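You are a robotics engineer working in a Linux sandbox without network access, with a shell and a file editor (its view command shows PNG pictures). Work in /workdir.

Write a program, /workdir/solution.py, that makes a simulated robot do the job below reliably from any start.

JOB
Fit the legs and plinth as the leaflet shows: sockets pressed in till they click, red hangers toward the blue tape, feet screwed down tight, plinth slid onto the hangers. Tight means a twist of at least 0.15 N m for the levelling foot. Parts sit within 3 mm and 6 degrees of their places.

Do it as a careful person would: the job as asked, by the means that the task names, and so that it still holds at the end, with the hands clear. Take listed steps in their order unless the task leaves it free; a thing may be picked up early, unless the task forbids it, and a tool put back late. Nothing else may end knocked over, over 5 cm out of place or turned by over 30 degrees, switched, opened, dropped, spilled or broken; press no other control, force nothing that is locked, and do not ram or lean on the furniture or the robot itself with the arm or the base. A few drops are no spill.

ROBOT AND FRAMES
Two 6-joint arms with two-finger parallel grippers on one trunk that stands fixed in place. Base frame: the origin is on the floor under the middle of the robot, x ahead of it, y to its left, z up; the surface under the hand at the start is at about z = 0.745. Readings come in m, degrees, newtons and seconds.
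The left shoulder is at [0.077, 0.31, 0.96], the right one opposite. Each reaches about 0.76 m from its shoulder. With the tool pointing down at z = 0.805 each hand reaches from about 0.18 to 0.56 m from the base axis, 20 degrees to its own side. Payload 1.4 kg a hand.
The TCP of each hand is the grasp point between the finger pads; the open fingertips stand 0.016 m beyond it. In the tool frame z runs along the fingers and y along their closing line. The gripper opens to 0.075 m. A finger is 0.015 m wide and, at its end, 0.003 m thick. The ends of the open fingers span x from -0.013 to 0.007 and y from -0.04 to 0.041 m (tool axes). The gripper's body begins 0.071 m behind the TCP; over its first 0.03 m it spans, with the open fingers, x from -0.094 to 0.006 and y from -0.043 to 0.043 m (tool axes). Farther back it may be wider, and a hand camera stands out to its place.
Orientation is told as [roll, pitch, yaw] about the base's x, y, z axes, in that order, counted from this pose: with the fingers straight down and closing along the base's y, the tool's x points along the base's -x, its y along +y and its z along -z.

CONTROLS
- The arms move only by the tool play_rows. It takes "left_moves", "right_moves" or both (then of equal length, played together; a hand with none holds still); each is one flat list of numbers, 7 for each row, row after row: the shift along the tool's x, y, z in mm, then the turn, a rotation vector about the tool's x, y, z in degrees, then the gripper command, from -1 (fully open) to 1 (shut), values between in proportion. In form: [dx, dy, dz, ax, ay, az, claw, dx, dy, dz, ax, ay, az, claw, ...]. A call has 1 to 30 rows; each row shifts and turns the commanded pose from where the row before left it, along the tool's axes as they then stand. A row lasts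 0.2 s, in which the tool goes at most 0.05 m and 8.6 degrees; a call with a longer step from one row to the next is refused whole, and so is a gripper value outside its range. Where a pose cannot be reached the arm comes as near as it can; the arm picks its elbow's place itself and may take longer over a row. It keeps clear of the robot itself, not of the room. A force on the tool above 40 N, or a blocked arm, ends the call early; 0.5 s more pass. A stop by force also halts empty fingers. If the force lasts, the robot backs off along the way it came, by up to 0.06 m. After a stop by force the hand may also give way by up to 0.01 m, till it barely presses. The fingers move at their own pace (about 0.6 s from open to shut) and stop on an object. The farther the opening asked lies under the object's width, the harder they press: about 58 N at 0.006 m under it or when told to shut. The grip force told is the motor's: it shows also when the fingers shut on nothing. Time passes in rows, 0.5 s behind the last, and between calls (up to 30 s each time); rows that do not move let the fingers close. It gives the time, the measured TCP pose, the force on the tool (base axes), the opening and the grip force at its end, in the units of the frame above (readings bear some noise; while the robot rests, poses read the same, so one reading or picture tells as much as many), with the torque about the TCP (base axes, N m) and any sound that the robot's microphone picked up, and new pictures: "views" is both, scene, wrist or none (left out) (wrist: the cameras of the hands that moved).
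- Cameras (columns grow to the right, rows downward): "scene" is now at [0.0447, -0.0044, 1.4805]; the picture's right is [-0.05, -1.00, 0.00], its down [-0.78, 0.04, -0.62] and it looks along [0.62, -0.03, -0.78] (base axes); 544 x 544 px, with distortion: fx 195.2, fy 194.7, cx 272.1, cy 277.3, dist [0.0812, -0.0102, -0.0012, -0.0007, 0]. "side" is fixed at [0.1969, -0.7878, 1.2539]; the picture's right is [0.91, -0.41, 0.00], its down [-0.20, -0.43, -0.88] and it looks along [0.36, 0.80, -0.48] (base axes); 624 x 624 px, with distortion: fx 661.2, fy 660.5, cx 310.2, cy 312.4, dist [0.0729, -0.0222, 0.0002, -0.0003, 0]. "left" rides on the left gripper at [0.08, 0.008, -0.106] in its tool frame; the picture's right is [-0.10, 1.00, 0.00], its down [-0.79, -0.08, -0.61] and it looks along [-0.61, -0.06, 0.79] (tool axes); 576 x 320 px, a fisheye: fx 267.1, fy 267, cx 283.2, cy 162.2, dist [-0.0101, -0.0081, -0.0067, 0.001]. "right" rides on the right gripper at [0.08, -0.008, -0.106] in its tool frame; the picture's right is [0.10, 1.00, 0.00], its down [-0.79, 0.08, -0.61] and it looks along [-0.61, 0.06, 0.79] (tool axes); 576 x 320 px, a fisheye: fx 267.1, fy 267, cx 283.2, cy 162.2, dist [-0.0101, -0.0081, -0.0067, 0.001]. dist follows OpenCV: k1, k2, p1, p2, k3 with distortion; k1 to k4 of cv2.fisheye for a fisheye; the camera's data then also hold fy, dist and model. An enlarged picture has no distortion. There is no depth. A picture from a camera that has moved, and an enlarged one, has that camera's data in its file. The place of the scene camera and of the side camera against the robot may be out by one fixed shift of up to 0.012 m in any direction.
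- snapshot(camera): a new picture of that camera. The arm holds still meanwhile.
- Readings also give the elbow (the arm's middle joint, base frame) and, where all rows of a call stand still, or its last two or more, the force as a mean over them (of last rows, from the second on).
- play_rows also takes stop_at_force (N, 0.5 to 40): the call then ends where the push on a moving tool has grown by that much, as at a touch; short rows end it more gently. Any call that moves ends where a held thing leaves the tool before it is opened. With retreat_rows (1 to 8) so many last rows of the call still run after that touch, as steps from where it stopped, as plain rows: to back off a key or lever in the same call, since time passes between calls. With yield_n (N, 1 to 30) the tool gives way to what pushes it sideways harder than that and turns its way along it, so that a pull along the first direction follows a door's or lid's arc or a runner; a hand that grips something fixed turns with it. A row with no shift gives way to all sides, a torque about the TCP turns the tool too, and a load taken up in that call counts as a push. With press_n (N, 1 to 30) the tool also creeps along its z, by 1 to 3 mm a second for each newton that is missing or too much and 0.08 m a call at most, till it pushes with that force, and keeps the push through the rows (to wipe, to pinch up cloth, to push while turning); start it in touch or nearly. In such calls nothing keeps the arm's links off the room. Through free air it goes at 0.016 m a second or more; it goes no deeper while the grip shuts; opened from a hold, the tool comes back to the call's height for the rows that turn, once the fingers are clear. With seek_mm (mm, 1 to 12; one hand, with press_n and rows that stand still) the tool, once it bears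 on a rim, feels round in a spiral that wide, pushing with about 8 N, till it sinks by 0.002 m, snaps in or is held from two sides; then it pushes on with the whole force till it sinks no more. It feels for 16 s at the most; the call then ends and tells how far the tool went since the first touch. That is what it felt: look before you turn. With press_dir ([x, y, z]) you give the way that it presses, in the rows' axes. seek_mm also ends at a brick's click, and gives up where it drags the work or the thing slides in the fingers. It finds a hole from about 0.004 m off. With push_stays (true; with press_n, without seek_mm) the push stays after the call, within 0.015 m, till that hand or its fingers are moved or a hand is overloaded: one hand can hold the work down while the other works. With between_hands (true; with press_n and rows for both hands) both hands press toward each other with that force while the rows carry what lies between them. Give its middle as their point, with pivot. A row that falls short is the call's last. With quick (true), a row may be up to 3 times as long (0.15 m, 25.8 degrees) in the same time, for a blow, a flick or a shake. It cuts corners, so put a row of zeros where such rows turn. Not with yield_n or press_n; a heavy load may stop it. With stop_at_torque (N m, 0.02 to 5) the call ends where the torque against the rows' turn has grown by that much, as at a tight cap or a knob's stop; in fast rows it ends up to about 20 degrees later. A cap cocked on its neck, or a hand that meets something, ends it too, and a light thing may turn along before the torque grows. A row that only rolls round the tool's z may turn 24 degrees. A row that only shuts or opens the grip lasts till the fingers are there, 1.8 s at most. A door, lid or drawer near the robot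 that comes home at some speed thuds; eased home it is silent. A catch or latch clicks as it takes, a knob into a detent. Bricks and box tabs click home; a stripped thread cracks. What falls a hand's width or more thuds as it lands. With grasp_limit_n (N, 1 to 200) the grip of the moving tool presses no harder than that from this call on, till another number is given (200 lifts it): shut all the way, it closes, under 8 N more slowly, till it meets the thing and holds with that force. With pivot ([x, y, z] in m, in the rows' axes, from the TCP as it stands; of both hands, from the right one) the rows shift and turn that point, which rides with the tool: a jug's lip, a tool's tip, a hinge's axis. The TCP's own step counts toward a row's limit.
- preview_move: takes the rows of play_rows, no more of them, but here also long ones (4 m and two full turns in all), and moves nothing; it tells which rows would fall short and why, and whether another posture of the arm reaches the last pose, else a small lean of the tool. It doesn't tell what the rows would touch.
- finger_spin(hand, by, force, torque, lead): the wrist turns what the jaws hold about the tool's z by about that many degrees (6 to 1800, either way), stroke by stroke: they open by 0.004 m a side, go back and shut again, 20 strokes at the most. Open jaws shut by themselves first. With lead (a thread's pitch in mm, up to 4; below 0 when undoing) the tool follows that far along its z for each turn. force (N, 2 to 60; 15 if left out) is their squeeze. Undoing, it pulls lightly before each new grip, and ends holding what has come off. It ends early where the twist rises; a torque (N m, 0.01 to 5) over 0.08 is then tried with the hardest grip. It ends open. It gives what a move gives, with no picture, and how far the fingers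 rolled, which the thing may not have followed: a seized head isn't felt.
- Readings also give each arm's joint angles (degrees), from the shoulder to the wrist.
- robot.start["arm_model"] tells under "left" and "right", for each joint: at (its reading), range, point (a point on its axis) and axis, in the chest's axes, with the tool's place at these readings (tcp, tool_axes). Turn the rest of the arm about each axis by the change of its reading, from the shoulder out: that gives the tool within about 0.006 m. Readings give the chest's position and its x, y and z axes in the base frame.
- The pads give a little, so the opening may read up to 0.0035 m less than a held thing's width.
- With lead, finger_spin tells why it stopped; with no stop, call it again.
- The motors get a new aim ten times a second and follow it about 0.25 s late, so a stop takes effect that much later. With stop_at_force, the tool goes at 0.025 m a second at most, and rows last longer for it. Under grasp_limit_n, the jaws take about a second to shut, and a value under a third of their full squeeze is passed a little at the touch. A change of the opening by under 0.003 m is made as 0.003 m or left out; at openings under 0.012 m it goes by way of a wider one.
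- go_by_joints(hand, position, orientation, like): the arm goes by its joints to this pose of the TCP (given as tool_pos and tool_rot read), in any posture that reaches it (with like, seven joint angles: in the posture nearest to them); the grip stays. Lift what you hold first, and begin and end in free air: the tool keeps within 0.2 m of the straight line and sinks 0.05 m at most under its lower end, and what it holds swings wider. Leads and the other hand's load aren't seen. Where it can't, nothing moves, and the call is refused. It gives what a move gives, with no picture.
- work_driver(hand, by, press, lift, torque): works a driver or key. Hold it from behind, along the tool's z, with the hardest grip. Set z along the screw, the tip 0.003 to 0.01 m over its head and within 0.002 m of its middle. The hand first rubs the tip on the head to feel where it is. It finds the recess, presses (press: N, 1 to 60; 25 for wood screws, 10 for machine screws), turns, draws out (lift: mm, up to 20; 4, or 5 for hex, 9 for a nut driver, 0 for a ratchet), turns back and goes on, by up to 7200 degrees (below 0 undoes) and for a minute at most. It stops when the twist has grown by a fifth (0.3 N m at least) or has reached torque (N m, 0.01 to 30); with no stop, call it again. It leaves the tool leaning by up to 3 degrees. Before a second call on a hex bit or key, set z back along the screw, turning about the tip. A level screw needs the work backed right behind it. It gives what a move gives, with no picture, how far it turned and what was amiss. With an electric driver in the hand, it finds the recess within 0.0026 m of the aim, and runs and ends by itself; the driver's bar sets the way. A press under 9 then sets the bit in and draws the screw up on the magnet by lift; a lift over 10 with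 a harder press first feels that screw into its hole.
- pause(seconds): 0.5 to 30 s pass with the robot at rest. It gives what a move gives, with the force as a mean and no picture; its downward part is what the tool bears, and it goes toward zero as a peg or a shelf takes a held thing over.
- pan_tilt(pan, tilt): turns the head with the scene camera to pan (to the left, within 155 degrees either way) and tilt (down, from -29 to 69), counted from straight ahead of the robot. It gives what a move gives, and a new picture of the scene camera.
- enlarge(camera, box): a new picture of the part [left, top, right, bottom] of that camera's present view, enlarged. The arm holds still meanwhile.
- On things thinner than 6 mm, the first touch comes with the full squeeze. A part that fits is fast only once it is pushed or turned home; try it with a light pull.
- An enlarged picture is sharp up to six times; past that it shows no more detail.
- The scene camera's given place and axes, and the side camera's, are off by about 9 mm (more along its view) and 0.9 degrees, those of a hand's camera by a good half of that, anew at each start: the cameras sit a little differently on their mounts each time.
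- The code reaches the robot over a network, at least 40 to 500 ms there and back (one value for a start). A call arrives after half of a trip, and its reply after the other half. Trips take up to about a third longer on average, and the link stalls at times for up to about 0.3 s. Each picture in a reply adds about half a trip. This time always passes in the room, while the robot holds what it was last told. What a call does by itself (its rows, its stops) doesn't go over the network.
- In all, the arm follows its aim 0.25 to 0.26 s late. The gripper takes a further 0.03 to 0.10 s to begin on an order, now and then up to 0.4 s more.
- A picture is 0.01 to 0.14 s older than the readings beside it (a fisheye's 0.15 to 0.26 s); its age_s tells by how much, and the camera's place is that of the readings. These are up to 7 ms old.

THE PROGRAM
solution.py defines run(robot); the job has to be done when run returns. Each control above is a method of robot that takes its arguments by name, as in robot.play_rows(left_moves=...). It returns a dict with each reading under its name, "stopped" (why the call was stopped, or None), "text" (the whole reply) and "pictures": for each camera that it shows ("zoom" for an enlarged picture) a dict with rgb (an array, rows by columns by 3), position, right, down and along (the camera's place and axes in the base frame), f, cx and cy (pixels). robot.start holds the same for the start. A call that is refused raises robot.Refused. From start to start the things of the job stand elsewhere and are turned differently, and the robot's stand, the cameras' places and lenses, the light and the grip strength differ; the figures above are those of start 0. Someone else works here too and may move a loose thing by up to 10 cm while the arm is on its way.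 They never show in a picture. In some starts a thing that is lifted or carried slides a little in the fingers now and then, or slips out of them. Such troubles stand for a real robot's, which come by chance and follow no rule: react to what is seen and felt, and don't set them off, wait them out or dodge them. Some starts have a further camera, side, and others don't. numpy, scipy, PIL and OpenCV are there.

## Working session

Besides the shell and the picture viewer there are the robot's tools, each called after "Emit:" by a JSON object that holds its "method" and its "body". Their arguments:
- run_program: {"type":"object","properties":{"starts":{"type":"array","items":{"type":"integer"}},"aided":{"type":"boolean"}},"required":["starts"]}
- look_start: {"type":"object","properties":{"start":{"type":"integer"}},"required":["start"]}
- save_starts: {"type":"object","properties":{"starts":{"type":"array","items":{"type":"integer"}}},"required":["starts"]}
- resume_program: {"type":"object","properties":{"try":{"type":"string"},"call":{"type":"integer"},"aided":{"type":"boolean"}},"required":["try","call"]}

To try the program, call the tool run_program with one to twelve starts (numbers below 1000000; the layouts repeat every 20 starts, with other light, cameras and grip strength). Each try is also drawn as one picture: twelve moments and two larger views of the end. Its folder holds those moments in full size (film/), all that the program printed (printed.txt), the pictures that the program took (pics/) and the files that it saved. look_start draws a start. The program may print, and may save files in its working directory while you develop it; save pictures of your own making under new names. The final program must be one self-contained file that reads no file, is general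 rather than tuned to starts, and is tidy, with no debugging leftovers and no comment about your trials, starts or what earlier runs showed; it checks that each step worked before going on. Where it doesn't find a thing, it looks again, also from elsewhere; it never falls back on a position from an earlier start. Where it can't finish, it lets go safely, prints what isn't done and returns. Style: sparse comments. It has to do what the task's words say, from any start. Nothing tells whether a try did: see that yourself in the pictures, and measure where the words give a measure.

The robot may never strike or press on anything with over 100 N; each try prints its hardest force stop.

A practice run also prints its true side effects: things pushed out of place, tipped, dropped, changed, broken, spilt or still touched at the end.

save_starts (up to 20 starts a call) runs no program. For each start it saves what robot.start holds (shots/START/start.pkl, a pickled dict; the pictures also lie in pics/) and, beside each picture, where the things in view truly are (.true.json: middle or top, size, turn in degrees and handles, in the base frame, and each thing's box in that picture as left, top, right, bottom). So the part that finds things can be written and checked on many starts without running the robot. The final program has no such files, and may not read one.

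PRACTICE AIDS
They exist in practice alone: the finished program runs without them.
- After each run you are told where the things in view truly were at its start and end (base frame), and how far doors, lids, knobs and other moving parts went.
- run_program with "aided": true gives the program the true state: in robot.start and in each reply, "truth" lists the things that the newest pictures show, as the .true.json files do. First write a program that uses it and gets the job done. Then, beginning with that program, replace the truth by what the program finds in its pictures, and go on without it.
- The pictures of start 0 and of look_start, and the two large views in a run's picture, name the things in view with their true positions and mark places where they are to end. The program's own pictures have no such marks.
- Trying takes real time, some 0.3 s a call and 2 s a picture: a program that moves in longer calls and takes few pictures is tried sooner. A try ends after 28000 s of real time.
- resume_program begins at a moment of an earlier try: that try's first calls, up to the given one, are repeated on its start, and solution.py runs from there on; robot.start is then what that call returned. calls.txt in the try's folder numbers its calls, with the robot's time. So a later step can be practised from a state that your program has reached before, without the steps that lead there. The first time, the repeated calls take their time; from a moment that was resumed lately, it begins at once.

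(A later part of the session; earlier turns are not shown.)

Emit:
{"method": "run_program", "body": {"starts": [20,21,22,23,24,25,26,27,28,29,30,31], "aided": true}}

```text
start 20: the program ran to its end; ended at 8 s after 13 calls; force stops 0; side effects: none; picture: runs/006_start20/film.png
truly, at the start (base frame, m): upturned unit floor middle [0.517, -0.01, 0.765], turned -94.0 degrees; square leg post middle [0.562, 0.248, 0.793], turned -9.0 degrees; square leg post middle [0.431, 0.195, 0.793], turned 44.0 degrees; square leg post middle [0.526, 0.348, 0.793], turned 71.0 degrees; square leg post middle [0.356, 0.234, 0.793], turned -1.0 degrees; plinth hanger middle [0.383, -0.244, 0.762], turned -170.0 degrees; plinth hanger middle [0.453, -0.301, 0.762], turned -27.0 degrees; short plinth middle [0.497, -0.404, 0.798], turned 179.0 degrees; knock in leg socket middle [0.352, 0.385, 0.768], turned 53.0 degrees; knock in leg socket middle [0.645, 0.336, 0.772], turned -64.0 degrees; knock in leg socket middle [0.428, 0.286, 0.772], turned -30.0 degrees; knock in leg socket middle [0.642, 0.256, 0.772], turned -154.0 degrees; levelling foot middle [0.599, -0.224, 0.769], turned -91.0 degrees; levelling foot middle [0.357, -0.317, 0.768], turned 0.0 degrees; levelling foot middle [0.519, -0.223, 0.769], turned -91.0 degrees; levelling foot middle [0.518, -0.303, 0.769], turned -91.0 degrees
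truly, at the end (base frame, m): upturned unit floor middle [0.517, -0.01, 0.765], turned -94.0 degrees; square leg post middle [0.562, 0.248, 0.793], turned -9.0 degrees; square leg post middle [0.431, 0.195, 0.793], turned 44.0 degrees; square leg post middle [0.526, 0.348, 0.793], turned 71.0 degrees; square leg post middle [0.356, 0.234, 0.793], turned -1.0 degrees; plinth hanger middle [0.383, -0.244, 0.762], turned -170.0 degrees; plinth hanger middle [0.453, -0.301, 0.762], turned -27.0 degrees; short plinth middle [0.497, -0.404, 0.798], turned 179.0 degrees; knock in leg socket middle [0.352, 0.385, 0.768], turned 53.0 degrees; knock in leg socket middle [0.645, 0.336, 0.772], turned -64.0 degrees; knock in leg socket middle [0.428, 0.286, 0.772], turned -30.0 degrees; knock in leg socket middle [0.642, 0.256, 0.772], turned -154.0 degrees; levelling foot middle [0.599, -0.224, 0.769], turned -91.0 degrees; levelling foot middle [0.357, -0.317, 0.768], turned 0.0 degrees; levelling foot middle [0.519, -0.223, 0.769], turned -91.0 degrees; levelling foot middle [0.518, -0.303, 0.769], turned -91.0 degrees

start 21: the program ran to its end; ended at 9 s after 13 calls; force stops 0; side effects: none; picture: runs/006_start21/film.png
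truly, at the start (base frame, m): upturned unit floor middle [0.565, -0.04, 0.765], turned -90.0 degrees; square leg post middle [0.604, 0.152, 0.793], turned 105.0 degrees; square leg post middle [0.409, 0.194, 0.793], turned -72.0 degrees; square leg post middle [0.397, 0.306, 0.793], turned 64.0 degrees; square leg post middle [0.766, 0.306, 0.758], turned 11.0 degrees; plinth hanger middle [0.4, -0.038, 0.762], turned -148.0 degrees; plinth hanger middle [0.502, -0.317, 0.762], turned -176.0 degrees; short plinth middle [0.55, -0.421, 0.798], turned 180.0 degrees; knock in leg socket middle [0.648, 0.328, 0.772], turned 7.0 degrees; knock in leg socket middle [0.519, 0.39, 0.768], turned 85.0 degrees; knock in leg socket middle [0.468, 0.27, 0.772], turned 117.0 degrees; knock in leg socket middle [0.513, 0.169, 0.773], turned 117.0 degrees; levelling foot middle [0.415, -0.233, 0.768], turned -171.0 degrees; levelling foot middle [0.686, -0.348, 0.768], turned -9.0 degrees; levelling foot middle [0.568, -0.277, 0.769], turned 39.0 degrees; levelling foot middle [0.577, -0.366, 0.768], turned -14.0 degrees
truly, at the end (base frame, m): upturned unit floor middle [0.565, -0.04, 0.765], turned -90.0 degrees; square leg post middle [0.604, 0.152, 0.793], turned 105.0 degrees; square leg post middle [0.409, 0.194, 0.793], turned -72.0 degrees; square leg post middle [0.397, 0.306, 0.793], turned 64.0 degrees; square leg post middle [0.766, 0.306, 0.758], turned 11.0 degrees; plinth hanger middle [0.4, -0.038, 0.762], turned -148.0 degrees; plinth hanger middle [0.502, -0.317, 0.762], turned -176.0 degrees; short plinth middle [0.55, -0.421, 0.798], turned 180.0 degrees; knock in leg socket middle [0.648, 0.328, 0.772], turned 7.0 degrees; knock in leg socket middle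 [0.519, 0.39, 0.768], turned 85.0 degrees; knock in leg socket middle [0.468, 0.27, 0.772], turned 117.0 degrees; knock in leg socket middle [0.513, 0.169, 0.773], turned 117.0 degrees; levelling foot middle [0.415, -0.233, 0.768], turned -171.0 degrees; levelling foot middle [0.686, -0.348, 0.768], turned -9.0 degrees; levelling foot middle [0.568, -0.277, 0.769], turned 39.0 degrees; levelling foot middle [0.577, -0.366, 0.768], turned -14.0 degrees

start 22: the program ran to its end; ended at 8 s after 13 calls; force stops 0; side effects: none; picture: runs/006_start22/film.png
truly, at the start (base frame, m): upturned unit floor middle [0.509, -0.058, 0.765], turned -90.0 degrees; square leg post middle [0.421, 0.161, 0.793], turned -97.0 degrees; square leg post middle [0.442, 0.252, 0.793], turned 167.0 degrees; square leg post middle [0.343, 0.291, 0.793], turned -47.0 degrees; square leg post middle [0.353, 0.118, 0.793], turned 20.0 degrees; plinth hanger middle [0.343, -0.2, 0.762], turned -65.0 degrees; plinth hanger middle [0.43, -0.383, 0.762], turned 79.0 degrees; short plinth middle [0.495, -0.439, 0.798], turned -180.0 degrees; knock in leg socket middle [0.51, 0.313, 0.772], turned -79.0 degrees; knock in leg socket middle [0.532, 0.232, 0.773], turned -129.0 degrees; knock in leg socket middle [0.367, 0.375, 0.768], turned 2.0 degrees; knock in leg socket middle [0.624, 0.329, 0.772], turned -30.0 degrees; levelling foot middle [0.622, -0.277, 0.769], turned -173.0 degrees; levelling foot middle [0.607, -0.365, 0.769], turned 127.0 degrees; levelling foot middle [0.451, -0.263, 0.768], turned -179.0 degrees; levelling foot middle [0.515, -0.338, 0.769], turned -90.0 degrees
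truly, at the end (base frame, m): upturned unit floor middle [0.509, -0.058, 0.765], turned -90.0 degrees; square leg post middle [0.421, 0.161, 0.793], turned -97.0 degrees; square leg post middle [0.442, 0.252, 0.793], turned 167.0 degrees; square leg post middle [0.343, 0.291, 0.793], turned -47.0 degrees; square leg post middle [0.353, 0.118, 0.793], turned 20.0 degrees; plinth hanger middle [0.343, -0.2, 0.762], turned -65.0 degrees; plinth hanger middle [0.43, -0.383, 0.762], turned 79.0 degrees; short plinth middle [0.495, -0.439, 0.798], turned -180.0 degrees; knock in leg socket middle [0.51, 0.313, 0.772], turned -79.0 degrees; knock in leg socket middle [0.532, 0.232, 0.773], turned -129.0 degrees; knock in leg socket middle [0.367, 0.375, 0.768], turned 2.0 degrees; knock in leg socket middle [0.624, 0.329, 0.772], turned -30.0 degrees; levelling foot middle [0.622, -0.277, 0.769], turned -173.0 degrees; levelling foot middle [0.607, -0.365, 0.769], turned 127.0 degrees; levelling foot middle [0.451, -0.263, 0.768], turned -179.0 degrees; levelling foot middle [0.515, -0.338, 0.769], turned -90.0 degrees

start 23: the program ran to its end; ended at 9 s after 13 calls; force stops 0; side effects: none; picture: runs/006_start23/film.png
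truly, at the start (base frame, m): upturned unit floor middle [0.408, 0.012, 0.765], turned -90.0 degrees; square leg post middle [0.45, 0.293, 0.793], turned 175.0 degrees; square leg post middle [0.272, 0.409, 0.793], turned -164.0 degrees; square leg post middle [0.264, 0.225, 0.793], turned -134.0 degrees; square leg post middle [0.243, 0.017, 0.793], turned 135.0 degrees; plinth hanger middle [0.235, -0.301, 0.761], turned -116.0 degrees; plinth hanger middle [0.345, -0.258, 0.762], turned 157.0 degrees; short plinth middle [0.431, -0.337, 0.798], turned 6.0 degrees; knock in leg socket middle [0.552, 0.385, 0.768], turned 136.0 degrees; knock in leg socket middle [0.366, 0.349, 0.772], turned 25.0 degrees; knock in leg socket middle [0.454, 0.392, 0.772], turned -93.0 degrees; knock in leg socket middle [0.281, 0.333, 0.772], turned 164.0 degrees; levelling foot middle [0.543, -0.162, 0.768], turned -170.0 degrees; levelling foot middle [0.496, -0.268, 0.769], turned -90.0 degrees; levelling foot middle [0.348, -0.168, 0.768], turned 14.0 degrees; levelling foot middle [0.416, -0.268, 0.769], turned -90.0 degrees
truly, at the end (base frame, m): upturned unit floor middle [0.408, 0.012, 0.765], turned -90.0 degrees; square leg post middle [0.45, 0.293, 0.793], turned 175.0 degrees; square leg post middle [0.272, 0.409, 0.793], turned -164.0 degrees; square leg post middle [0.264, 0.225, 0.793], turned -134.0 degrees; square leg post middle [0.243, 0.017, 0.793], turned 135.0 degrees; plinth hanger middle [0.235, -0.301, 0.761], turned -116.0 degrees; plinth hanger middle [0.345, -0.258, 0.762], turned 157.0 degrees; short plinth middle [0.431, -0.337, 0.798], turned 6.0 degrees; knock in leg socket middle [0.552, 0.385, 0.768], turned 136.0 degrees; knock in leg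 socket middle [0.366, 0.349, 0.772], turned 25.0 degrees; knock in leg socket middle [0.454, 0.392, 0.772], turned -93.0 degrees; knock in leg socket middle [0.281, 0.333, 0.772], turned 164.0 degrees; levelling foot middle [0.543, -0.162, 0.768], turned -170.0 degrees; levelling foot middle [0.496, -0.268, 0.769], turned -90.0 degrees; levelling foot middle [0.348, -0.168, 0.768], turned 14.0 degrees; levelling foot middle [0.416, -0.268, 0.769], turned -90.0 degrees

start 24: the program ran to its end; ended at 9 s after 13 calls; force stops 0; side effects: none; picture: runs/006_start24/film.png
truly, at the start (base frame, m): upturned unit floor middle [0.433, 0.06, 0.765], turned -13.0 degrees; square leg post middle [0.52, 0.25, 0.793], turned -122.0 degrees; square leg post middle [0.39, 0.463, 0.793], turned 22.0 degrees; square leg post middle [0.303, 0.383, 0.793], turned 21.0 degrees; square leg post middle [0.574, 0.24, 0.793], turned 12.0 degrees; plinth hanger middle [0.318, -0.133, 0.762], turned -77.0 degrees; plinth hanger middle [0.363, -0.255, 0.762], turned -28.0 degrees; short plinth middle [0.45, -0.321, 0.798], turned -180.0 degrees; knock in leg socket middle [0.588, 0.313, 0.772], turned 38.0 degrees; knock in leg socket middle [0.46, 0.483, 0.768], turned -98.0 degrees; knock in leg socket middle [0.545, 0.418, 0.772], turned 21.0 degrees; knock in leg socket middle [0.455, 0.275, 0.773], turned -90.0 degrees; levelling foot middle [0.55, -0.14, 0.769], turned -90.0 degrees; levelling foot middle [0.552, -0.256, 0.769], turned 145.0 degrees; levelling foot middle [0.46, -0.164, 0.769], turned -48.0 degrees; levelling foot middle [0.448, -0.267, 0.768], turned -173.0 degrees
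truly, at the end (base frame, m): upturned unit floor middle [0.433, 0.06, 0.765], turned -13.0 degrees; square leg post middle [0.52, 0.25, 0.793], turned -122.0 degrees; square leg post middle [0.39, 0.463, 0.793], turned 22.0 degrees; square leg post middle [0.303, 0.383, 0.793], turned 21.0 degrees; square leg post middle [0.574, 0.24, 0.793], turned 12.0 degrees; plinth hanger middle [0.318, -0.133, 0.762], turned -77.0 degrees; plinth hanger middle [0.363, -0.255, 0.762], turned -28.0 degrees; short plinth middle [0.45, -0.321, 0.798], turned -180.0 degrees; knock in leg socket middle [0.588, 0.313, 0.772], turned 38.0 degrees; knock in leg socket middle [0.46, 0.483, 0.768], turned -98.0 degrees; knock in leg socket middle [0.545, 0.418, 0.772], turned 21.0 degrees; knock in leg socket middle [0.455, 0.275, 0.773], turned -90.0 degrees; levelling foot middle [0.55, -0.14, 0.769], turned -90.0 degrees; levelling foot middle [0.552, -0.256, 0.769], turned 145.0 degrees; levelling foot middle [0.46, -0.164, 0.769], turned -48.0 degrees; levelling foot middle [0.448, -0.267, 0.768], turned -173.0 degrees

start 25: the program ran to its end; ended at 10 s after 13 calls; force stops 0; side effects: none; picture: runs/006_start25/film.png
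truly, at the start (base frame, m): upturned unit floor middle [0.513, 0.101, 0.765], turned -89.0 degrees; square leg post middle [0.47, 0.519, 0.793], turned -93.0 degrees; square leg post middle [0.34, 0.279, 0.793], turned 156.0 degrees; square leg post middle [0.442, 0.339, 0.793], turned -90.0 degrees; square leg post middle [0.682, 0.331, 0.777], turned -178.0 degrees; plinth hanger middle [0.345, -0.101, 0.762], turned -43.0 degrees; plinth hanger middle [0.451, -0.176, 0.762], turned -160.0 degrees; short plinth middle [0.507, -0.28, 0.798], turned -179.0 degrees; knock in leg socket middle [0.34, 0.382, 0.768], turned 92.0 degrees; knock in leg socket middle [0.587, 0.318, 0.773], turned -89.0 degrees; knock in leg socket middle [0.488, 0.453, 0.772], turned -166.0 degrees; knock in leg socket middle [0.401, 0.504, 0.772], turned -92.0 degrees; levelling foot middle [0.428, -0.087, 0.768], turned 159.0 degrees; levelling foot middle [0.652, -0.155, 0.768], turned 131.0 degrees; levelling foot middle [0.328, 0.085, 0.759], turned -47.0 degrees; levelling foot middle [0.525, -0.207, 0.769], turned -19.0 degrees
truly, at the end (base frame, m): upturned unit floor middle [0.513, 0.101, 0.765], turned -89.0 degrees; square leg post middle [0.47, 0.519, 0.793], turned -93.0 degrees; square leg post middle [0.34, 0.279, 0.793], turned 156.0 degrees; square leg post middle [0.442, 0.339, 0.793], turned -90.0 degrees; square leg post middle [0.682, 0.331, 0.777], turned -178.0 degrees; plinth hanger middle [0.345, -0.101, 0.762], turned -43.0 degrees; plinth hanger middle [0.451, -0.176, 0.762], turned -160.0 degrees; short plinth middle [0.507, -0.28, 0.798], turned -179.0 degrees; knock in leg socket middle [0.34, 0.382, 0.768], turned 92.0 degrees; knock in leg socket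 middle [0.587, 0.318, 0.773], turned -89.0 degrees; knock in leg socket middle [0.488, 0.453, 0.772], turned -166.0 degrees; knock in leg socket middle [0.401, 0.504, 0.772], turned -92.0 degrees; levelling foot middle [0.428, -0.087, 0.768], turned 159.0 degrees; levelling foot middle [0.652, -0.155, 0.768], turned 131.0 degrees; levelling foot middle [0.328, 0.085, 0.759], turned -47.0 degrees; levelling foot middle [0.525, -0.207, 0.769], turned -19.0 degrees

start 26: the program ran to its end; ended at 8 s after 13 calls; force stops 0; side effects: none; picture: runs/006_start26/film.png
truly, at the start (base frame, m): upturned unit floor middle [0.456, 0.078, 0.765], turned -91.0 degrees; square leg post middle [0.519, 0.409, 0.793], turned -2.0 degrees; square leg post middle [0.307, 0.121, 0.793], turned -178.0 degrees; square leg post middle [0.389, 0.35, 0.793], turned -37.0 degrees; square leg post middle [0.342, 0.316, 0.793], turned 16.0 degrees; plinth hanger middle [0.407, -0.141, 0.762], turned -150.0 degrees; plinth hanger middle [0.376, -0.21, 0.762], turned -94.0 degrees; short plinth middle [0.435, -0.302, 0.798], turned 179.0 degrees; knock in leg socket middle [0.459, 0.466, 0.772], turned 39.0 degrees; knock in leg socket middle [0.283, 0.218, 0.768], turned 81.0 degrees; knock in leg socket middle [0.295, 0.449, 0.772], turned -61.0 degrees; knock in leg socket middle [0.552, 0.464, 0.772], turned -100.0 degrees; levelling foot middle [0.571, -0.136, 0.769], turned 34.0 degrees; levelling foot middle [0.537, -0.203, 0.769], turned -91.0 degrees; levelling foot middle [0.484, -0.138, 0.769], turned -80.0 degrees; levelling foot middle [0.475, -0.249, 0.768], turned -105.0 degrees
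truly, at the end (base frame, m): upturned unit floor middle [0.456, 0.078, 0.765], turned -91.0 degrees; square leg post middle [0.519, 0.409, 0.793], turned -2.0 degrees; square leg post middle [0.307, 0.121, 0.793], turned -178.0 degrees; square leg post middle [0.389, 0.35, 0.793], turned -37.0 degrees; square leg post middle [0.342, 0.316, 0.793], turned 16.0 degrees; plinth hanger middle [0.407, -0.141, 0.762], turned -150.0 degrees; plinth hanger middle [0.376, -0.21, 0.762], turned -94.0 degrees; short plinth middle [0.435, -0.302, 0.798], turned 179.0 degrees; knock in leg socket middle [0.459, 0.466, 0.772], turned 39.0 degrees; knock in leg socket middle [0.283, 0.218, 0.768], turned 81.0 degrees; knock in leg socket middle [0.295, 0.449, 0.772], turned -61.0 degrees; knock in leg socket middle [0.552, 0.464, 0.772], turned -100.0 degrees; levelling foot middle [0.571, -0.136, 0.769], turned 34.0 degrees; levelling foot middle [0.537, -0.203, 0.769], turned -91.0 degrees; levelling foot middle [0.484, -0.138, 0.769], turned -80.0 degrees; levelling foot middle [0.475, -0.249, 0.768], turned -105.0 degrees

start 27: the program ran to its end; ended at 10 s after 18 calls; force stops 0; side effects: none; picture: runs/006_start27/film.png
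truly, at the start (base frame, m): upturned unit floor middle [0.414, 0.109, 0.765], turned -91.0 degrees; square leg post middle [0.254, 0.204, 0.793], turned -71.0 degrees; square leg post middle [0.262, 0.293, 0.793], turned -14.0 degrees; square leg post middle [0.494, 0.293, 0.793], turned 62.0 degrees; square leg post middle [0.305, 0.592, 0.758], turned -6.0 degrees; plinth hanger middle [0.243, 0.0, 0.762], turned 137.0 degrees; plinth hanger middle [0.342, -0.16, 0.762], turned 79.0 degrees; short plinth middle [0.523, -0.302, 0.798], turned 25.0 degrees; knock in leg socket middle [0.498, 0.452, 0.772], turned 107.0 degrees; knock in leg socket middle [0.53, 0.367, 0.772], turned -143.0 degrees; knock in leg socket middle [0.244, 0.403, 0.768], turned -70.0 degrees; knock in leg socket middle [0.365, 0.541, 0.768], turned 168.0 degrees; levelling foot middle [0.215, -0.142, 0.767], turned -87.0 degrees; levelling foot middle [0.427, -0.143, 0.769], turned 68.0 degrees; levelling foot middle [0.566, -0.132, 0.759], turned 86.0 degrees; levelling foot middle [0.33, -0.305, 0.769], turned 96.0 degrees
truly, at the end (base frame, m): upturned unit floor middle [0.414, 0.109, 0.765], turned -91.0 degrees; square leg post middle [0.254, 0.204, 0.793], turned -71.0 degrees; square leg post middle [0.262, 0.293, 0.793], turned -14.0 degrees; square leg post middle [0.494, 0.293, 0.793], turned 62.0 degrees; square leg post middle [0.305, 0.592, 0.758], turned -6.0 degrees; plinth hanger middle [0.243, 0.0, 0.762], turned 137.0 degrees; plinth hanger middle [0.342, -0.16, 0.762], turned 79.0 degrees; short plinth middle [0.523, -0.302, 0.798], turned 25.0 degrees; knock in leg socket middle [0.498, 0.452, 0.772], turned 107.0 degrees; knock in leg socket middle [0.53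, 0.367, 0.772], turned -143.0 degrees; knock in leg socket middle [0.244, 0.403, 0.768], turned -70.0 degrees; knock in leg socket middle [0.365, 0.541, 0.768], turned 168.0 degrees; levelling foot middle [0.215, -0.142, 0.767], turned -87.0 degrees; levelling foot middle [0.427, -0.143, 0.769], turned 68.0 degrees; levelling foot middle [0.566, -0.132, 0.759], turned 86.0 degrees; levelling foot middle [0.33, -0.305, 0.769], turned 96.0 degrees

start 28: the program ran to its end; ended at 11 s after 13 calls; force stops 0; side effects: none; picture: runs/006_start28/film.png
truly, at the start (base frame, m): upturned unit floor middle [0.458, -0.034, 0.765], turned -89.0 degrees; square leg post middle [0.399, 0.173, 0.793], turned -80.0 degrees; square leg post middle [0.295, 0.03, 0.793], turned -25.0 degrees; square leg post middle [0.565, 0.246, 0.793], turned -55.0 degrees; square leg post middle [0.521, 0.248, 0.793], turned -86.0 degrees; plinth hanger middle [0.297, -0.35, 0.762], turned -58.0 degrees; plinth hanger middle [0.385, -0.296, 0.762], turned 8.0 degrees; short plinth middle [0.449, -0.415, 0.798], turned -179.0 degrees; knock in leg socket middle [0.427, 0.39, 0.768], turned -33.0 degrees; knock in leg socket middle [0.417, 0.282, 0.773], turned -25.0 degrees; knock in leg socket middle [0.279, 0.311, 0.768], turned 84.0 degrees; knock in leg socket middle [0.538, 0.383, 0.768], turned -100.0 degrees; levelling foot middle [0.499, -0.226, 0.769], turned 12.0 degrees; levelling foot middle [0.585, -0.317, 0.768], turned -152.0 degrees; levelling foot middle [0.293, -0.238, 0.768], turned 57.0 degrees; levelling foot middle [0.459, -0.29, 0.769], turned -9.0 degrees
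truly, at the end (base frame, m): upturned unit floor middle [0.458, -0.034, 0.765], turned -89.0 degrees; square leg post middle [0.399, 0.173, 0.793], turned -80.0 degrees; square leg post middle [0.295, 0.03, 0.793], turned -25.0 degrees; square leg post middle [0.565, 0.246, 0.793], turned -55.0 degrees; square leg post middle [0.521, 0.248, 0.793], turned -86.0 degrees; plinth hanger middle [0.297, -0.35, 0.762], turned -58.0 degrees; plinth hanger middle [0.385, -0.296, 0.762], turned 8.0 degrees; short plinth middle [0.449, -0.415, 0.798], turned -179.0 degrees; knock in leg socket middle [0.427, 0.39, 0.768], turned -33.0 degrees; knock in leg socket middle [0.417, 0.282, 0.773], turned -25.0 degrees; knock in leg socket middle [0.279, 0.311, 0.768], turned 84.0 degrees; knock in leg socket middle [0.538, 0.383, 0.768], turned -100.0 degrees; levelling foot middle [0.499, -0.226, 0.769], turned 12.0 degrees; levelling foot middle [0.585, -0.317, 0.768], turned -152.0 degrees; levelling foot middle [0.293, -0.238, 0.768], turned 57.0 degrees; levelling foot middle [0.459, -0.29, 0.769], turned -9.0 degrees

start 29: the program ran to its end; ended at 8 s after 18 calls; force stops 0; side effects: none; picture: runs/006_start29/film.png
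truly, at the start (base frame, m): upturned unit floor middle [0.413, 0.097, 0.765], turned -90.0 degrees; square leg post middle [0.367, 0.578, 0.758], turned 66.0 degrees; square leg post middle [0.355, 0.402, 0.793], turned -179.0 degrees; square leg post middle [0.302, 0.479, 0.793], turned -95.0 degrees; square leg post middle [0.417, 0.378, 0.793], turned -63.0 degrees; plinth hanger middle [0.261, -0.099, 0.762], turned -61.0 degrees; plinth hanger middle [0.352, -0.233, 0.762], turned 88.0 degrees; short plinth middle [0.4, -0.283, 0.798], turned -180.0 degrees; knock in leg socket middle [0.242, 0.351, 0.768], turned 110.0 degrees; knock in leg socket middle [0.527, 0.286, 0.772], turned 46.0 degrees; knock in leg socket middle [0.56, 0.414, 0.768], turned -6.0 degrees; knock in leg socket middle [0.446, 0.503, 0.772], turned -92.0 degrees; levelling foot middle [0.566, -0.165, 0.759], turned -136.0 degrees; levelling foot middle [0.467, -0.161, 0.769], turned 1.0 degrees; levelling foot middle [0.357, -0.144, 0.768], turned -14.0 degrees; levelling foot middle [0.289, -0.177, 0.768], turned -99.0 degrees
truly, at the end (base frame, m): upturned unit floor middle [0.413, 0.097, 0.765], turned -90.0 degrees; square leg post middle [0.367, 0.578, 0.758], turned 66.0 degrees; square leg post middle [0.355, 0.402, 0.793], turned -179.0 degrees; square leg post middle [0.302, 0.479, 0.793], turned -95.0 degrees; square leg post middle [0.417, 0.378, 0.793], turned -63.0 degrees; plinth hanger middle [0.261, -0.099, 0.762], turned -61.0 degrees; plinth hanger middle [0.352, -0.233, 0.762], turned 88.0 degrees; short plinth middle [0.4, -0.283, 0.798], turned -180.0 degrees; knock in leg socket middle [0.242, 0.351, 0.768], turned 110.0 degrees; knock in leg socket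 middle [0.527, 0.286, 0.772], turned 46.0 degrees; knock in leg socket middle [0.56, 0.414, 0.768], turned -6.0 degrees; knock in leg socket middle [0.446, 0.503, 0.772], turned -92.0 degrees; levelling foot middle [0.566, -0.165, 0.759], turned -136.0 degrees; levelling foot middle [0.467, -0.161, 0.769], turned 1.0 degrees; levelling foot middle [0.357, -0.144, 0.768], turned -14.0 degrees; levelling foot middle [0.289, -0.177, 0.768], turned -99.0 degrees

start 30: the program ran to its end; ended at 9 s after 13 calls; force stops 0; side effects: none; picture: runs/006_start30/film.png
truly, at the start (base frame, m): upturned unit floor middle [0.458, -0.012, 0.765], turned -89.0 degrees; square leg post middle [0.484, 0.444, 0.784], turned 122.0 degrees; square leg post middle [0.328, 0.44, 0.784], turned -74.0 degrees; square leg post middle [0.308, 0.3, 0.793], turned -4.0 degrees; square leg post middle [0.339, 0.259, 0.793], turned -78.0 degrees; plinth hanger middle [0.378, -0.195, 0.762], turned -142.0 degrees; plinth hanger middle [0.371, -0.268, 0.762], turned 111.0 degrees; short plinth middle [0.45, -0.393, 0.798], turned -179.0 degrees; knock in leg socket middle [0.573, 0.355, 0.772], turned -105.0 degrees; knock in leg socket middle [0.565, 0.245, 0.772], turned -13.0 degrees; knock in leg socket middle [0.458, 0.332, 0.772], turned 68.0 degrees; knock in leg socket middle [0.419, 0.178, 0.773], turned 57.0 degrees; levelling foot middle [0.562, -0.182, 0.769], turned -172.0 degrees; levelling foot middle [0.55, -0.253, 0.768], turned 45.0 degrees; levelling foot middle [0.467, -0.212, 0.769], turned -89.0 degrees; levelling foot middle [0.443, -0.313, 0.769], turned -86.0 degrees
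truly, at the end (base frame, m): upturned unit floor middle [0.458, -0.012, 0.765], turned -89.0 degrees; square leg post middle [0.484, 0.444, 0.784], turned 122.0 degrees; square leg post middle [0.328, 0.44, 0.784], turned -74.0 degrees; square leg post middle [0.308, 0.3, 0.793], turned -4.0 degrees; square leg post middle [0.339, 0.259, 0.793], turned -78.0 degrees; plinth hanger middle [0.378, -0.195, 0.762], turned -142.0 degrees; plinth hanger middle [0.371, -0.268, 0.762], turned 111.0 degrees; short plinth middle [0.45, -0.393, 0.798], turned -179.0 degrees; knock in leg socket middle [0.573, 0.355, 0.772], turned -105.0 degrees; knock in leg socket middle [0.565, 0.245, 0.772], turned -13.0 degrees; knock in leg socket middle [0.458, 0.332, 0.772], turned 68.0 degrees; knock in leg socket middle [0.419, 0.178, 0.773], turned 57.0 degrees; levelling foot middle [0.562, -0.182, 0.769], turned -172.0 degrees; levelling foot middle [0.55, -0.253, 0.768], turned 45.0 degrees; levelling foot middle [0.467, -0.212, 0.769], turned -89.0 degrees; levelling foot middle [0.443, -0.313, 0.769], turned -86.0 degrees

start 31: the program ran to its end; ended at 8 s after 13 calls; force stops 0; side effects: none; picture: runs/006_start31/film.png
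truly, at the start (base frame, m): upturned unit floor middle [0.465, 0.01, 0.765], turned -90.0 degrees; square leg post middle [0.312, 0.278, 0.793], turned -5.0 degrees; square leg post middle [0.673, 0.239, 0.76], turned -112.0 degrees; square leg post middle [0.637, 0.189, 0.783], turned 91.0 degrees; square leg post middle [0.349, 0.34, 0.793], turned 103.0 degrees; plinth hanger middle [0.3, -0.233, 0.762], turned 129.0 degrees; plinth hanger middle [0.402, -0.308, 0.762], turned -153.0 degrees; short plinth middle [0.45, -0.371, 0.798], turned -180.0 degrees; knock in leg socket middle [0.573, 0.394, 0.772], turned 37.0 degrees; knock in leg socket middle [0.427, 0.297, 0.773], turned -112.0 degrees; knock in leg socket middle [0.358, 0.197, 0.772], turned -47.0 degrees; knock in leg socket middle [0.472, 0.396, 0.772], turned -109.0 degrees; levelling foot middle [0.283, -0.054, 0.759], turned 10.0 degrees; levelling foot middle [0.584, -0.288, 0.769], turned 111.0 degrees; levelling foot middle [0.432, -0.207, 0.768], turned 82.0 degrees; levelling foot middle [0.47, -0.27, 0.769], turned -90.0 degrees
truly, at the end (base frame, m): upturned unit floor middle [0.465, 0.01, 0.765], turned -90.0 degrees; square leg post middle [0.312, 0.278, 0.793], turned -5.0 degrees; square leg post middle [0.673, 0.239, 0.76], turned -112.0 degrees; square leg post middle [0.637, 0.189, 0.783], turned 91.0 degrees; square leg post middle [0.349, 0.34, 0.793], turned 103.0 degrees; plinth hanger middle [0.3, -0.233, 0.762], turned 129.0 degrees; plinth hanger middle [0.402, -0.308, 0.762], turned -153.0 degrees; short plinth middle [0.45, -0.371, 0.798], turned -180.0 degrees; knock in leg socket middle [0.573, 0.394, 0.772], turned 37.0 degrees; knock in leg socket middle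 [0.427, 0.297, 0.773], turned -112.0 degrees; knock in leg socket middle [0.358, 0.197, 0.772], turned -47.0 degrees; knock in leg socket middle [0.472, 0.396, 0.772], turned -109.0 degrees; levelling foot middle [0.283, -0.054, 0.759], turned 10.0 degrees; levelling foot middle [0.584, -0.288, 0.769], turned 111.0 degrees; levelling foot middle [0.432, -0.207, 0.768], turned 82.0 degrees; levelling foot middle [0.47, -0.27, 0.769], turned -90.0 degrees
```

Emit:
{"method": "run_program", "body": {"starts": [32,33,34,35,36,37,38,39], "aided": true}}

```text
start 32: the program ran to its end; ended at 11 s after 13 calls; force stops 0; side effects: none; picture: runs/007_start32/film.png
truly, at the start (base frame, m): upturned unit floor middle [0.475, 0.011, 0.765], turned -91.0 degrees; square leg post middle [0.286, 0.25, 0.784], turned -92.0 degrees; square leg post middle [0.339, 0.321, 0.793], turned -165.0 degrees; square leg post middle [0.306, -0.033, 0.793], turned -43.0 degrees; square leg post middle [0.333, 0.207, 0.793], turned 89.0 degrees; plinth hanger middle [0.297, -0.25, 0.761], turned 65.0 degrees; plinth hanger middle [0.34, -0.354, 0.762], turned -152.0 degrees; short plinth middle [0.58, -0.412, 0.798], turned 19.0 degrees; knock in leg socket middle [0.322, 0.435, 0.768], turned -145.0 degrees; knock in leg socket middle [0.558, 0.225, 0.773], turned -91.0 degrees; knock in leg socket middle [0.436, 0.342, 0.773], turned -154.0 degrees; knock in leg socket middle [0.468, 0.226, 0.773], turned -91.0 degrees; levelling foot middle [0.558, -0.19, 0.769], turned -91.0 degrees; levelling foot middle [0.599, -0.281, 0.768], turned -136.0 degrees; levelling foot middle [0.478, -0.189, 0.769], turned -91.0 degrees; levelling foot middle [0.44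, -0.269, 0.769], turned 81.0 degrees
truly, at the end (base frame, m): upturned unit floor middle [0.475, 0.011, 0.765], turned -91.0 degrees; square leg post middle [0.286, 0.25, 0.784], turned -92.0 degrees; square leg post middle [0.339, 0.321, 0.793], turned -165.0 degrees; square leg post middle [0.306, -0.033, 0.793], turned -43.0 degrees; square leg post middle [0.333, 0.207, 0.793], turned 89.0 degrees; plinth hanger middle [0.297, -0.25, 0.761], turned 65.0 degrees; plinth hanger middle [0.34, -0.354, 0.762], turned -152.0 degrees; short plinth middle [0.58, -0.412, 0.798], turned 19.0 degrees; knock in leg socket middle [0.322, 0.435, 0.768], turned -145.0 degrees; knock in leg socket middle [0.558, 0.225, 0.773], turned -91.0 degrees; knock in leg socket middle [0.436, 0.342, 0.773], turned -154.0 degrees; knock in leg socket middle [0.468, 0.226, 0.773], turned -91.0 degrees; levelling foot middle [0.558, -0.19, 0.769], turned -91.0 degrees; levelling foot middle [0.599, -0.281, 0.768], turned -136.0 degrees; levelling foot middle [0.478, -0.189, 0.769], turned -91.0 degrees; levelling foot middle [0.44, -0.269, 0.769], turned 81.0 degrees

start 33: the program ran to its end; ended at 8 s after 13 calls; force stops 0; side effects: none; picture: runs/007_start33/film.png
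truly, at the start (base frame, m): upturned unit floor middle [0.506, 0.079, 0.765], turned -89.0 degrees; square leg post middle [0.397, 0.377, 0.793], turned -35.0 degrees; square leg post middle [0.504, 0.427, 0.793], turned -77.0 degrees; square leg post middle [0.35, 0.187, 0.793], turned 178.0 degrees; square leg post middle [0.426, 0.254, 0.793], turned -86.0 degrees; plinth hanger middle [0.456, -0.166, 0.762], turned 140.0 degrees; plinth hanger middle [0.362, -0.234, 0.762], turned 103.0 degrees; short plinth middle [0.509, -0.334, 0.798], turned -178.0 degrees; knock in leg socket middle [0.637, 0.374, 0.768], turned -153.0 degrees; knock in leg socket middle [0.588, 0.462, 0.772], turned 113.0 degrees; knock in leg socket middle [0.506, 0.306, 0.772], turned -52.0 degrees; knock in leg socket middle [0.437, 0.471, 0.768], turned 132.0 degrees; levelling foot middle [0.606, -0.174, 0.769], turned -25.0 degrees; levelling foot middle [0.622, -0.253, 0.769], turned -132.0 degrees; levelling foot middle [0.357, -0.159, 0.768], turned -70.0 degrees; levelling foot middle [0.494, -0.252, 0.769], turned -138.0 degrees
truly, at the end (base frame, m): upturned unit floor middle [0.506, 0.079, 0.765], turned -89.0 degrees; square leg post middle [0.397, 0.377, 0.793], turned -35.0 degrees; square leg post middle [0.504, 0.427, 0.793], turned -77.0 degrees; square leg post middle [0.35, 0.187, 0.793], turned 178.0 degrees; square leg post middle [0.426, 0.254, 0.793], turned -86.0 degrees; plinth hanger middle [0.456, -0.166, 0.762], turned 140.0 degrees; plinth hanger middle [0.362, -0.234, 0.762], turned 103.0 degrees; short plinth middle [0.509, -0.334, 0.798], turned -178.0 degrees; knock in leg socket middle [0.637, 0.374, 0.768], turned -153.0 degrees; knock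 in leg socket middle [0.588, 0.462, 0.772], turned 113.0 degrees; knock in leg socket middle [0.506, 0.306, 0.772], turned -52.0 degrees; knock in leg socket middle [0.437, 0.471, 0.768], turned 132.0 degrees; levelling foot middle [0.606, -0.174, 0.769], turned -25.0 degrees; levelling foot middle [0.622, -0.253, 0.769], turned -132.0 degrees; levelling foot middle [0.357, -0.159, 0.768], turned -70.0 degrees; levelling foot middle [0.494, -0.252, 0.769], turned -138.0 degrees

start 34: the program ran to its end; ended at 15 s after 13 calls; force stops 0; side effects: none; picture: runs/007_start34/film.png
truly, at the start (base frame, m): upturned unit floor middle [0.515, -0.095, 0.765], turned -89.0 degrees; square leg post middle [0.493, 0.176, 0.793], turned 114.0 degrees; square leg post middle [0.415, 0.157, 0.793], turned 7.0 degrees; square leg post middle [0.4, 0.381, 0.758], turned -179.0 degrees; square leg post middle [0.621, 0.078, 0.793], turned -122.0 degrees; plinth hanger middle [0.348, -0.108, 0.762], turned 166.0 degrees; plinth hanger middle [0.43, -0.392, 0.762], turned -52.0 degrees; short plinth middle [0.585, -0.507, 0.798], turned 19.0 degrees; knock in leg socket middle [0.557, 0.31, 0.772], turned 110.0 degrees; knock in leg socket middle [0.346, 0.102, 0.768], turned -179.0 degrees; knock in leg socket middle [0.599, 0.18, 0.772], turned -114.0 degrees; knock in leg socket middle [0.361, 0.339, 0.768], turned -84.0 degrees; levelling foot middle [0.329, -0.301, 0.759], turned -89.0 degrees; levelling foot middle [0.634, -0.405, 0.769], turned 179.0 degrees; levelling foot middle [0.523, -0.295, 0.769], turned -89.0 degrees; levelling foot middle [0.499, -0.356, 0.769], turned 6.0 degrees
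truly, at the end (base frame, m): upturned unit floor middle [0.515, -0.095, 0.765], turned -89.0 degrees; square leg post middle [0.493, 0.176, 0.793], turned 114.0 degrees; square leg post middle [0.415, 0.157, 0.793], turned 7.0 degrees; square leg post middle [0.4, 0.381, 0.758], turned -179.0 degrees; square leg post middle [0.621, 0.078, 0.793], turned -122.0 degrees; plinth hanger middle [0.348, -0.108, 0.762], turned 166.0 degrees; plinth hanger middle [0.43, -0.392, 0.762], turned -52.0 degrees; short plinth middle [0.585, -0.507, 0.798], turned 19.0 degrees; knock in leg socket middle [0.557, 0.31, 0.772], turned 110.0 degrees; knock in leg socket middle [0.346, 0.102, 0.768], turned -179.0 degrees; knock in leg socket middle [0.599, 0.18, 0.772], turned -114.0 degrees; knock in leg socket middle [0.361, 0.339, 0.768], turned -84.0 degrees; levelling foot middle [0.329, -0.301, 0.759], turned -89.0 degrees; levelling foot middle [0.634, -0.405, 0.769], turned 179.0 degrees; levelling foot middle [0.523, -0.295, 0.769], turned -89.0 degrees; levelling foot middle [0.499, -0.356, 0.769], turned 6.0 degrees

start 35: the program ran to its end; ended at 15 s after 18 calls; force stops 0; side effects: none; picture: runs/007_start35/film.png
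truly, at the start (base frame, m): upturned unit floor middle [0.348, 0.074, 0.765], turned 180.0 degrees; square leg post middle [0.546, 0.268, 0.793], turned -172.0 degrees; square leg post middle [0.37, 0.291, 0.793], turned -106.0 degrees; square leg post middle [0.26, 0.425, 0.793], turned -20.0 degrees; square leg post middle [0.492, 0.224, 0.795], turned -59.0 degrees; plinth hanger middle [0.324, -0.079, 0.762], turned 92.0 degrees; plinth hanger middle [0.254, -0.181, 0.762], turned -24.0 degrees; short plinth middle [0.401, -0.278, 0.798], turned 180.0 degrees; knock in leg socket middle [0.568, 0.458, 0.768], turned 25.0 degrees; knock in leg socket middle [0.372, 0.371, 0.772], turned 89.0 degrees; knock in leg socket middle [0.382, 0.468, 0.772], turned -64.0 degrees; knock in leg socket middle [0.247, 0.24, 0.768], turned -152.0 degrees; levelling foot middle [0.535, -0.102, 0.769], turned 25.0 degrees; levelling foot middle [0.553, -0.216, 0.768], turned -94.0 degrees; levelling foot middle [0.422, -0.097, 0.769], turned -90.0 degrees; levelling foot middle [0.39, -0.191, 0.769], turned -79.0 degrees
truly, at the end (base frame, m): upturned unit floor middle [0.348, 0.074, 0.765], turned 180.0 degrees; square leg post middle [0.546, 0.268, 0.793], turned -172.0 degrees; square leg post middle [0.37, 0.291, 0.793], turned -106.0 degrees; square leg post middle [0.26, 0.425, 0.793], turned -20.0 degrees; square leg post middle [0.492, 0.224, 0.795], turned -59.0 degrees; plinth hanger middle [0.324, -0.079, 0.762], turned 92.0 degrees; plinth hanger middle [0.254, -0.181, 0.762], turned -24.0 degrees; short plinth middle [0.401, -0.278, 0.798], turned 180.0 degrees; knock in leg socket middle [0.568, 0.458, 0.768], turned 25.0 degrees; knock in leg socket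 middle [0.372, 0.371, 0.772], turned 89.0 degrees; knock in leg socket middle [0.382, 0.468, 0.772], turned -64.0 degrees; knock in leg socket middle [0.247, 0.24, 0.768], turned -152.0 degrees; levelling foot middle [0.535, -0.102, 0.769], turned 25.0 degrees; levelling foot middle [0.553, -0.216, 0.768], turned -94.0 degrees; levelling foot middle [0.422, -0.097, 0.769], turned -90.0 degrees; levelling foot middle [0.39, -0.191, 0.769], turned -79.0 degrees

start 36: the program ran to its end; ended at 10 s after 18 calls; force stops 0; side effects: none; picture: runs/007_start36/film.png
truly, at the start (base frame, m): upturned unit floor middle [0.414, 0.035, 0.765], turned -90.0 degrees; square leg post middle [0.248, 0.296, 0.793], turned 121.0 degrees; square leg post middle [0.289, 0.522, 0.758], turned -5.0 degrees; square leg post middle [0.614, 0.361, 0.758], turned -93.0 degrees; square leg post middle [0.252, 0.421, 0.793], turned 141.0 degrees; plinth hanger middle [0.253, -0.178, 0.762], turned 106.0 degrees; plinth hanger middle [0.298, -0.278, 0.762], turned 19.0 degrees; short plinth middle [0.398, -0.346, 0.798], turned 180.0 degrees; knock in leg socket middle [0.418, 0.349, 0.773], turned -66.0 degrees; knock in leg socket middle [0.314, 0.304, 0.772], turned 157.0 degrees; knock in leg socket middle [0.395, 0.451, 0.772], turned 149.0 degrees; knock in leg socket middle [0.297, 0.231, 0.772], turned 172.0 degrees; levelling foot middle [0.247, -0.112, 0.768], turned -83.0 degrees; levelling foot middle [0.565, -0.216, 0.764], turned -29.0 degrees; levelling foot middle [0.254, 0.111, 0.768], turned -103.0 degrees; levelling foot middle [0.382, -0.251, 0.769], turned -131.0 degrees
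truly, at the end (base frame, m): upturned unit floor middle [0.414, 0.035, 0.765], turned -90.0 degrees; square leg post middle [0.248, 0.296, 0.793], turned 121.0 degrees; square leg post middle [0.289, 0.522, 0.758], turned -5.0 degrees; square leg post middle [0.614, 0.361, 0.758], turned -93.0 degrees; square leg post middle [0.252, 0.421, 0.793], turned 141.0 degrees; plinth hanger middle [0.253, -0.178, 0.762], turned 106.0 degrees; plinth hanger middle [0.298, -0.278, 0.762], turned 19.0 degrees; short plinth middle [0.398, -0.346, 0.798], turned 180.0 degrees; knock in leg socket middle [0.418, 0.349, 0.773], turned -66.0 degrees; knock in leg socket middle [0.314, 0.304, 0.772], turned 157.0 degrees; knock in leg socket middle [0.395, 0.451, 0.772], turned 149.0 degrees; knock in leg socket middle [0.297, 0.231, 0.772], turned 172.0 degrees; levelling foot middle [0.247, -0.112, 0.768], turned -83.0 degrees; levelling foot middle [0.565, -0.216, 0.764], turned -29.0 degrees; levelling foot middle [0.254, 0.111, 0.768], turned -103.0 degrees; levelling foot middle [0.382, -0.251, 0.769], turned -131.0 degrees

start 37: the program ran to its end; ended at 9 s after 18 calls; force stops 0; side effects: none; picture: runs/007_start37/film.png
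truly, at the start (base frame, m): upturned unit floor middle [0.465, 0.06, 0.765], turned -90.0 degrees; square leg post middle [0.458, 0.411, 0.793], turned -104.0 degrees; square leg post middle [0.368, 0.523, 0.758], turned 100.0 degrees; square leg post middle [0.537, 0.394, 0.793], turned -9.0 degrees; square leg post middle [0.532, 0.443, 0.793], turned -79.0 degrees; plinth hanger middle [0.295, -0.102, 0.762], turned 165.0 degrees; plinth hanger middle [0.332, -0.247, 0.762], turned 167.0 degrees; short plinth middle [0.45, -0.321, 0.798], turned -180.0 degrees; knock in leg socket middle [0.605, 0.369, 0.768], turned -12.0 degrees; knock in leg socket middle [0.514, 0.292, 0.773], turned 128.0 degrees; knock in leg socket middle [0.425, 0.332, 0.772], turned -141.0 degrees; knock in leg socket middle [0.383, 0.248, 0.772], turned -36.0 degrees; levelling foot middle [0.584, -0.127, 0.769], turned 106.0 degrees; levelling foot middle [0.6, -0.234, 0.768], turned 43.0 degrees; levelling foot middle [0.47, -0.14, 0.769], turned -90.0 degrees; levelling foot middle [0.456, -0.256, 0.769], turned 122.0 degrees
truly, at the end (base frame, m): upturned unit floor middle [0.465, 0.06, 0.765], turned -90.0 degrees; square leg post middle [0.458, 0.411, 0.793], turned -104.0 degrees; square leg post middle [0.368, 0.523, 0.758], turned 100.0 degrees; square leg post middle [0.537, 0.394, 0.793], turned -9.0 degrees; square leg post middle [0.532, 0.443, 0.793], turned -79.0 degrees; plinth hanger middle [0.295, -0.102, 0.762], turned 165.0 degrees; plinth hanger middle [0.332, -0.247, 0.762], turned 167.0 degrees; short plinth middle [0.45, -0.321, 0.798], turned -180.0 degrees; knock in leg socket middle [0.605, 0.369, 0.768], turned -12.0 degrees; knock in leg socket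 middle [0.514, 0.292, 0.773], turned 128.0 degrees; knock in leg socket middle [0.425, 0.332, 0.772], turned -141.0 degrees; knock in leg socket middle [0.383, 0.248, 0.772], turned -36.0 degrees; levelling foot middle [0.584, -0.127, 0.769], turned 106.0 degrees; levelling foot middle [0.6, -0.234, 0.768], turned 43.0 degrees; levelling foot middle [0.47, -0.14, 0.769], turned -90.0 degrees; levelling foot middle [0.456, -0.256, 0.769], turned 122.0 degrees

start 38: the program ran to its end; ended at 13 s after 13 calls; force stops 0; side effects: none; picture: runs/007_start38/film.png
truly, at the start (base frame, m): upturned unit floor middle [0.473, -0.005, 0.765], turned -91.0 degrees; square leg post middle [0.339, 0.39, 0.793], turned 134.0 degrees; square leg post middle [0.39, 0.442, 0.784], turned 133.0 degrees; square leg post middle [0.586, 0.393, 0.793], turned 164.0 degrees; square leg post middle [0.304, -0.033, 0.793], turned 73.0 degrees; plinth hanger middle [0.295, 0.027, 0.76], turned -155.0 degrees; plinth hanger middle [0.342, -0.32, 0.762], turned -159.0 degrees; short plinth middle [0.45, -0.386, 0.798], turned 179.0 degrees; knock in leg socket middle [0.56, 0.303, 0.773], turned -91.0 degrees; knock in leg socket middle [0.373, 0.207, 0.772], turned -159.0 degrees; knock in leg socket middle [0.379, 0.291, 0.772], turned 0.0 degrees; knock in leg socket middle [0.501, 0.392, 0.772], turned -25.0 degrees; levelling foot middle [0.554, -0.207, 0.769], turned -91.0 degrees; levelling foot middle [0.599, -0.319, 0.768], turned 149.0 degrees; levelling foot middle [0.474, -0.205, 0.769], turned -91.0 degrees; levelling foot middle [0.511, -0.33, 0.768], turned 158.0 degrees
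truly, at the end (base frame, m): upturned unit floor middle [0.473, -0.005, 0.765], turned -91.0 degrees; square leg post middle [0.339, 0.39, 0.793], turned 134.0 degrees; square leg post middle [0.39, 0.442, 0.784], turned 133.0 degrees; square leg post middle [0.586, 0.393, 0.793], turned 164.0 degrees; square leg post middle [0.304, -0.033, 0.793], turned 73.0 degrees; plinth hanger middle [0.295, 0.027, 0.76], turned -155.0 degrees; plinth hanger middle [0.342, -0.32, 0.762], turned -159.0 degrees; short plinth middle [0.45, -0.386, 0.798], turned 179.0 degrees; knock in leg socket middle [0.56, 0.303, 0.773], turned -91.0 degrees; knock in leg socket middle [0.373, 0.207, 0.772], turned -159.0 degrees; knock in leg socket middle [0.379, 0.291, 0.772], turned 0.0 degrees; knock in leg socket middle [0.501, 0.392, 0.772], turned -25.0 degrees; levelling foot middle [0.554, -0.207, 0.769], turned -91.0 degrees; levelling foot middle [0.599, -0.319, 0.768], turned 149.0 degrees; levelling foot middle [0.474, -0.205, 0.769], turned -91.0 degrees; levelling foot middle [0.511, -0.33, 0.768], turned 158.0 degrees

start 39: the program ran to its end; ended at 14 s after 13 calls; force stops 0; side effects: none; picture: runs/007_start39/film.png
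truly, at the start (base frame, m): upturned unit floor middle [0.407, 0.015, 0.765], turned -90.0 degrees; square leg post middle [0.464, 0.425, 0.793], turned 164.0 degrees; square leg post middle [0.525, 0.413, 0.793], turned 169.0 degrees; square leg post middle [0.379, 0.402, 0.793], turned -96.0 degrees; square leg post middle [0.437, 0.382, 0.793], turned -171.0 degrees; plinth hanger middle [0.318, -0.164, 0.762], turned -131.0 degrees; plinth hanger middle [0.327, -0.251, 0.762], turned 94.0 degrees; short plinth middle [0.395, -0.366, 0.798], turned -180.0 degrees; knock in leg socket middle [0.547, 0.278, 0.768], turned 119.0 degrees; knock in leg socket middle [0.47, 0.196, 0.772], turned -19.0 degrees; knock in leg socket middle [0.253, 0.383, 0.772], turned -51.0 degrees; knock in leg socket middle [0.365, 0.195, 0.772], turned 112.0 degrees; levelling foot middle [0.479, -0.144, 0.768], turned 156.0 degrees; levelling foot middle [0.533, -0.264, 0.768], turned -99.0 degrees; levelling foot middle [0.414, -0.185, 0.769], turned -90.0 degrees; levelling foot middle [0.42, -0.296, 0.769], turned 36.0 degrees
truly, at the end (base frame, m): upturned unit floor middle [0.407, 0.015, 0.765], turned -90.0 degrees; square leg post middle [0.464, 0.425, 0.793], turned 164.0 degrees; square leg post middle [0.525, 0.413, 0.793], turned 169.0 degrees; square leg post middle [0.379, 0.402, 0.793], turned -96.0 degrees; square leg post middle [0.437, 0.382, 0.793], turned -171.0 degrees; plinth hanger middle [0.318, -0.164, 0.762], turned -131.0 degrees; plinth hanger middle [0.327, -0.251, 0.762], turned 94.0 degrees; short plinth middle [0.395, -0.366, 0.798], turned -180.0 degrees; knock in leg socket middle [0.547, 0.278, 0.768], turned 119.0 degrees; knock in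 leg socket middle [0.47, 0.196, 0.772], turned -19.0 degrees; knock in leg socket middle [0.253, 0.383, 0.772], turned -51.0 degrees; knock in leg socket middle [0.365, 0.195, 0.772], turned 112.0 degrees; levelling foot middle [0.479, -0.144, 0.768], turned 156.0 degrees; levelling foot middle [0.533, -0.264, 0.768], turned -99.0 degrees; levelling foot middle [0.414, -0.185, 0.769], turned -90.0 degrees; levelling foot middle [0.42, -0.296, 0.769], turned 36.0 degrees
```

```bash
ls /workdir/runs
```

```text
002_start0
003_start0
004_start0
004_start8
005_start1
005_start7
006_start20
006_start21
006_start22
006_start23
006_start24
006_start25
006_start26
006_start27
006_start28
006_start29
006_start30
006_start31
007_start32
007_start33
007_start34
007_start35
007_start36
007_start37
007_start38
007_start39
```

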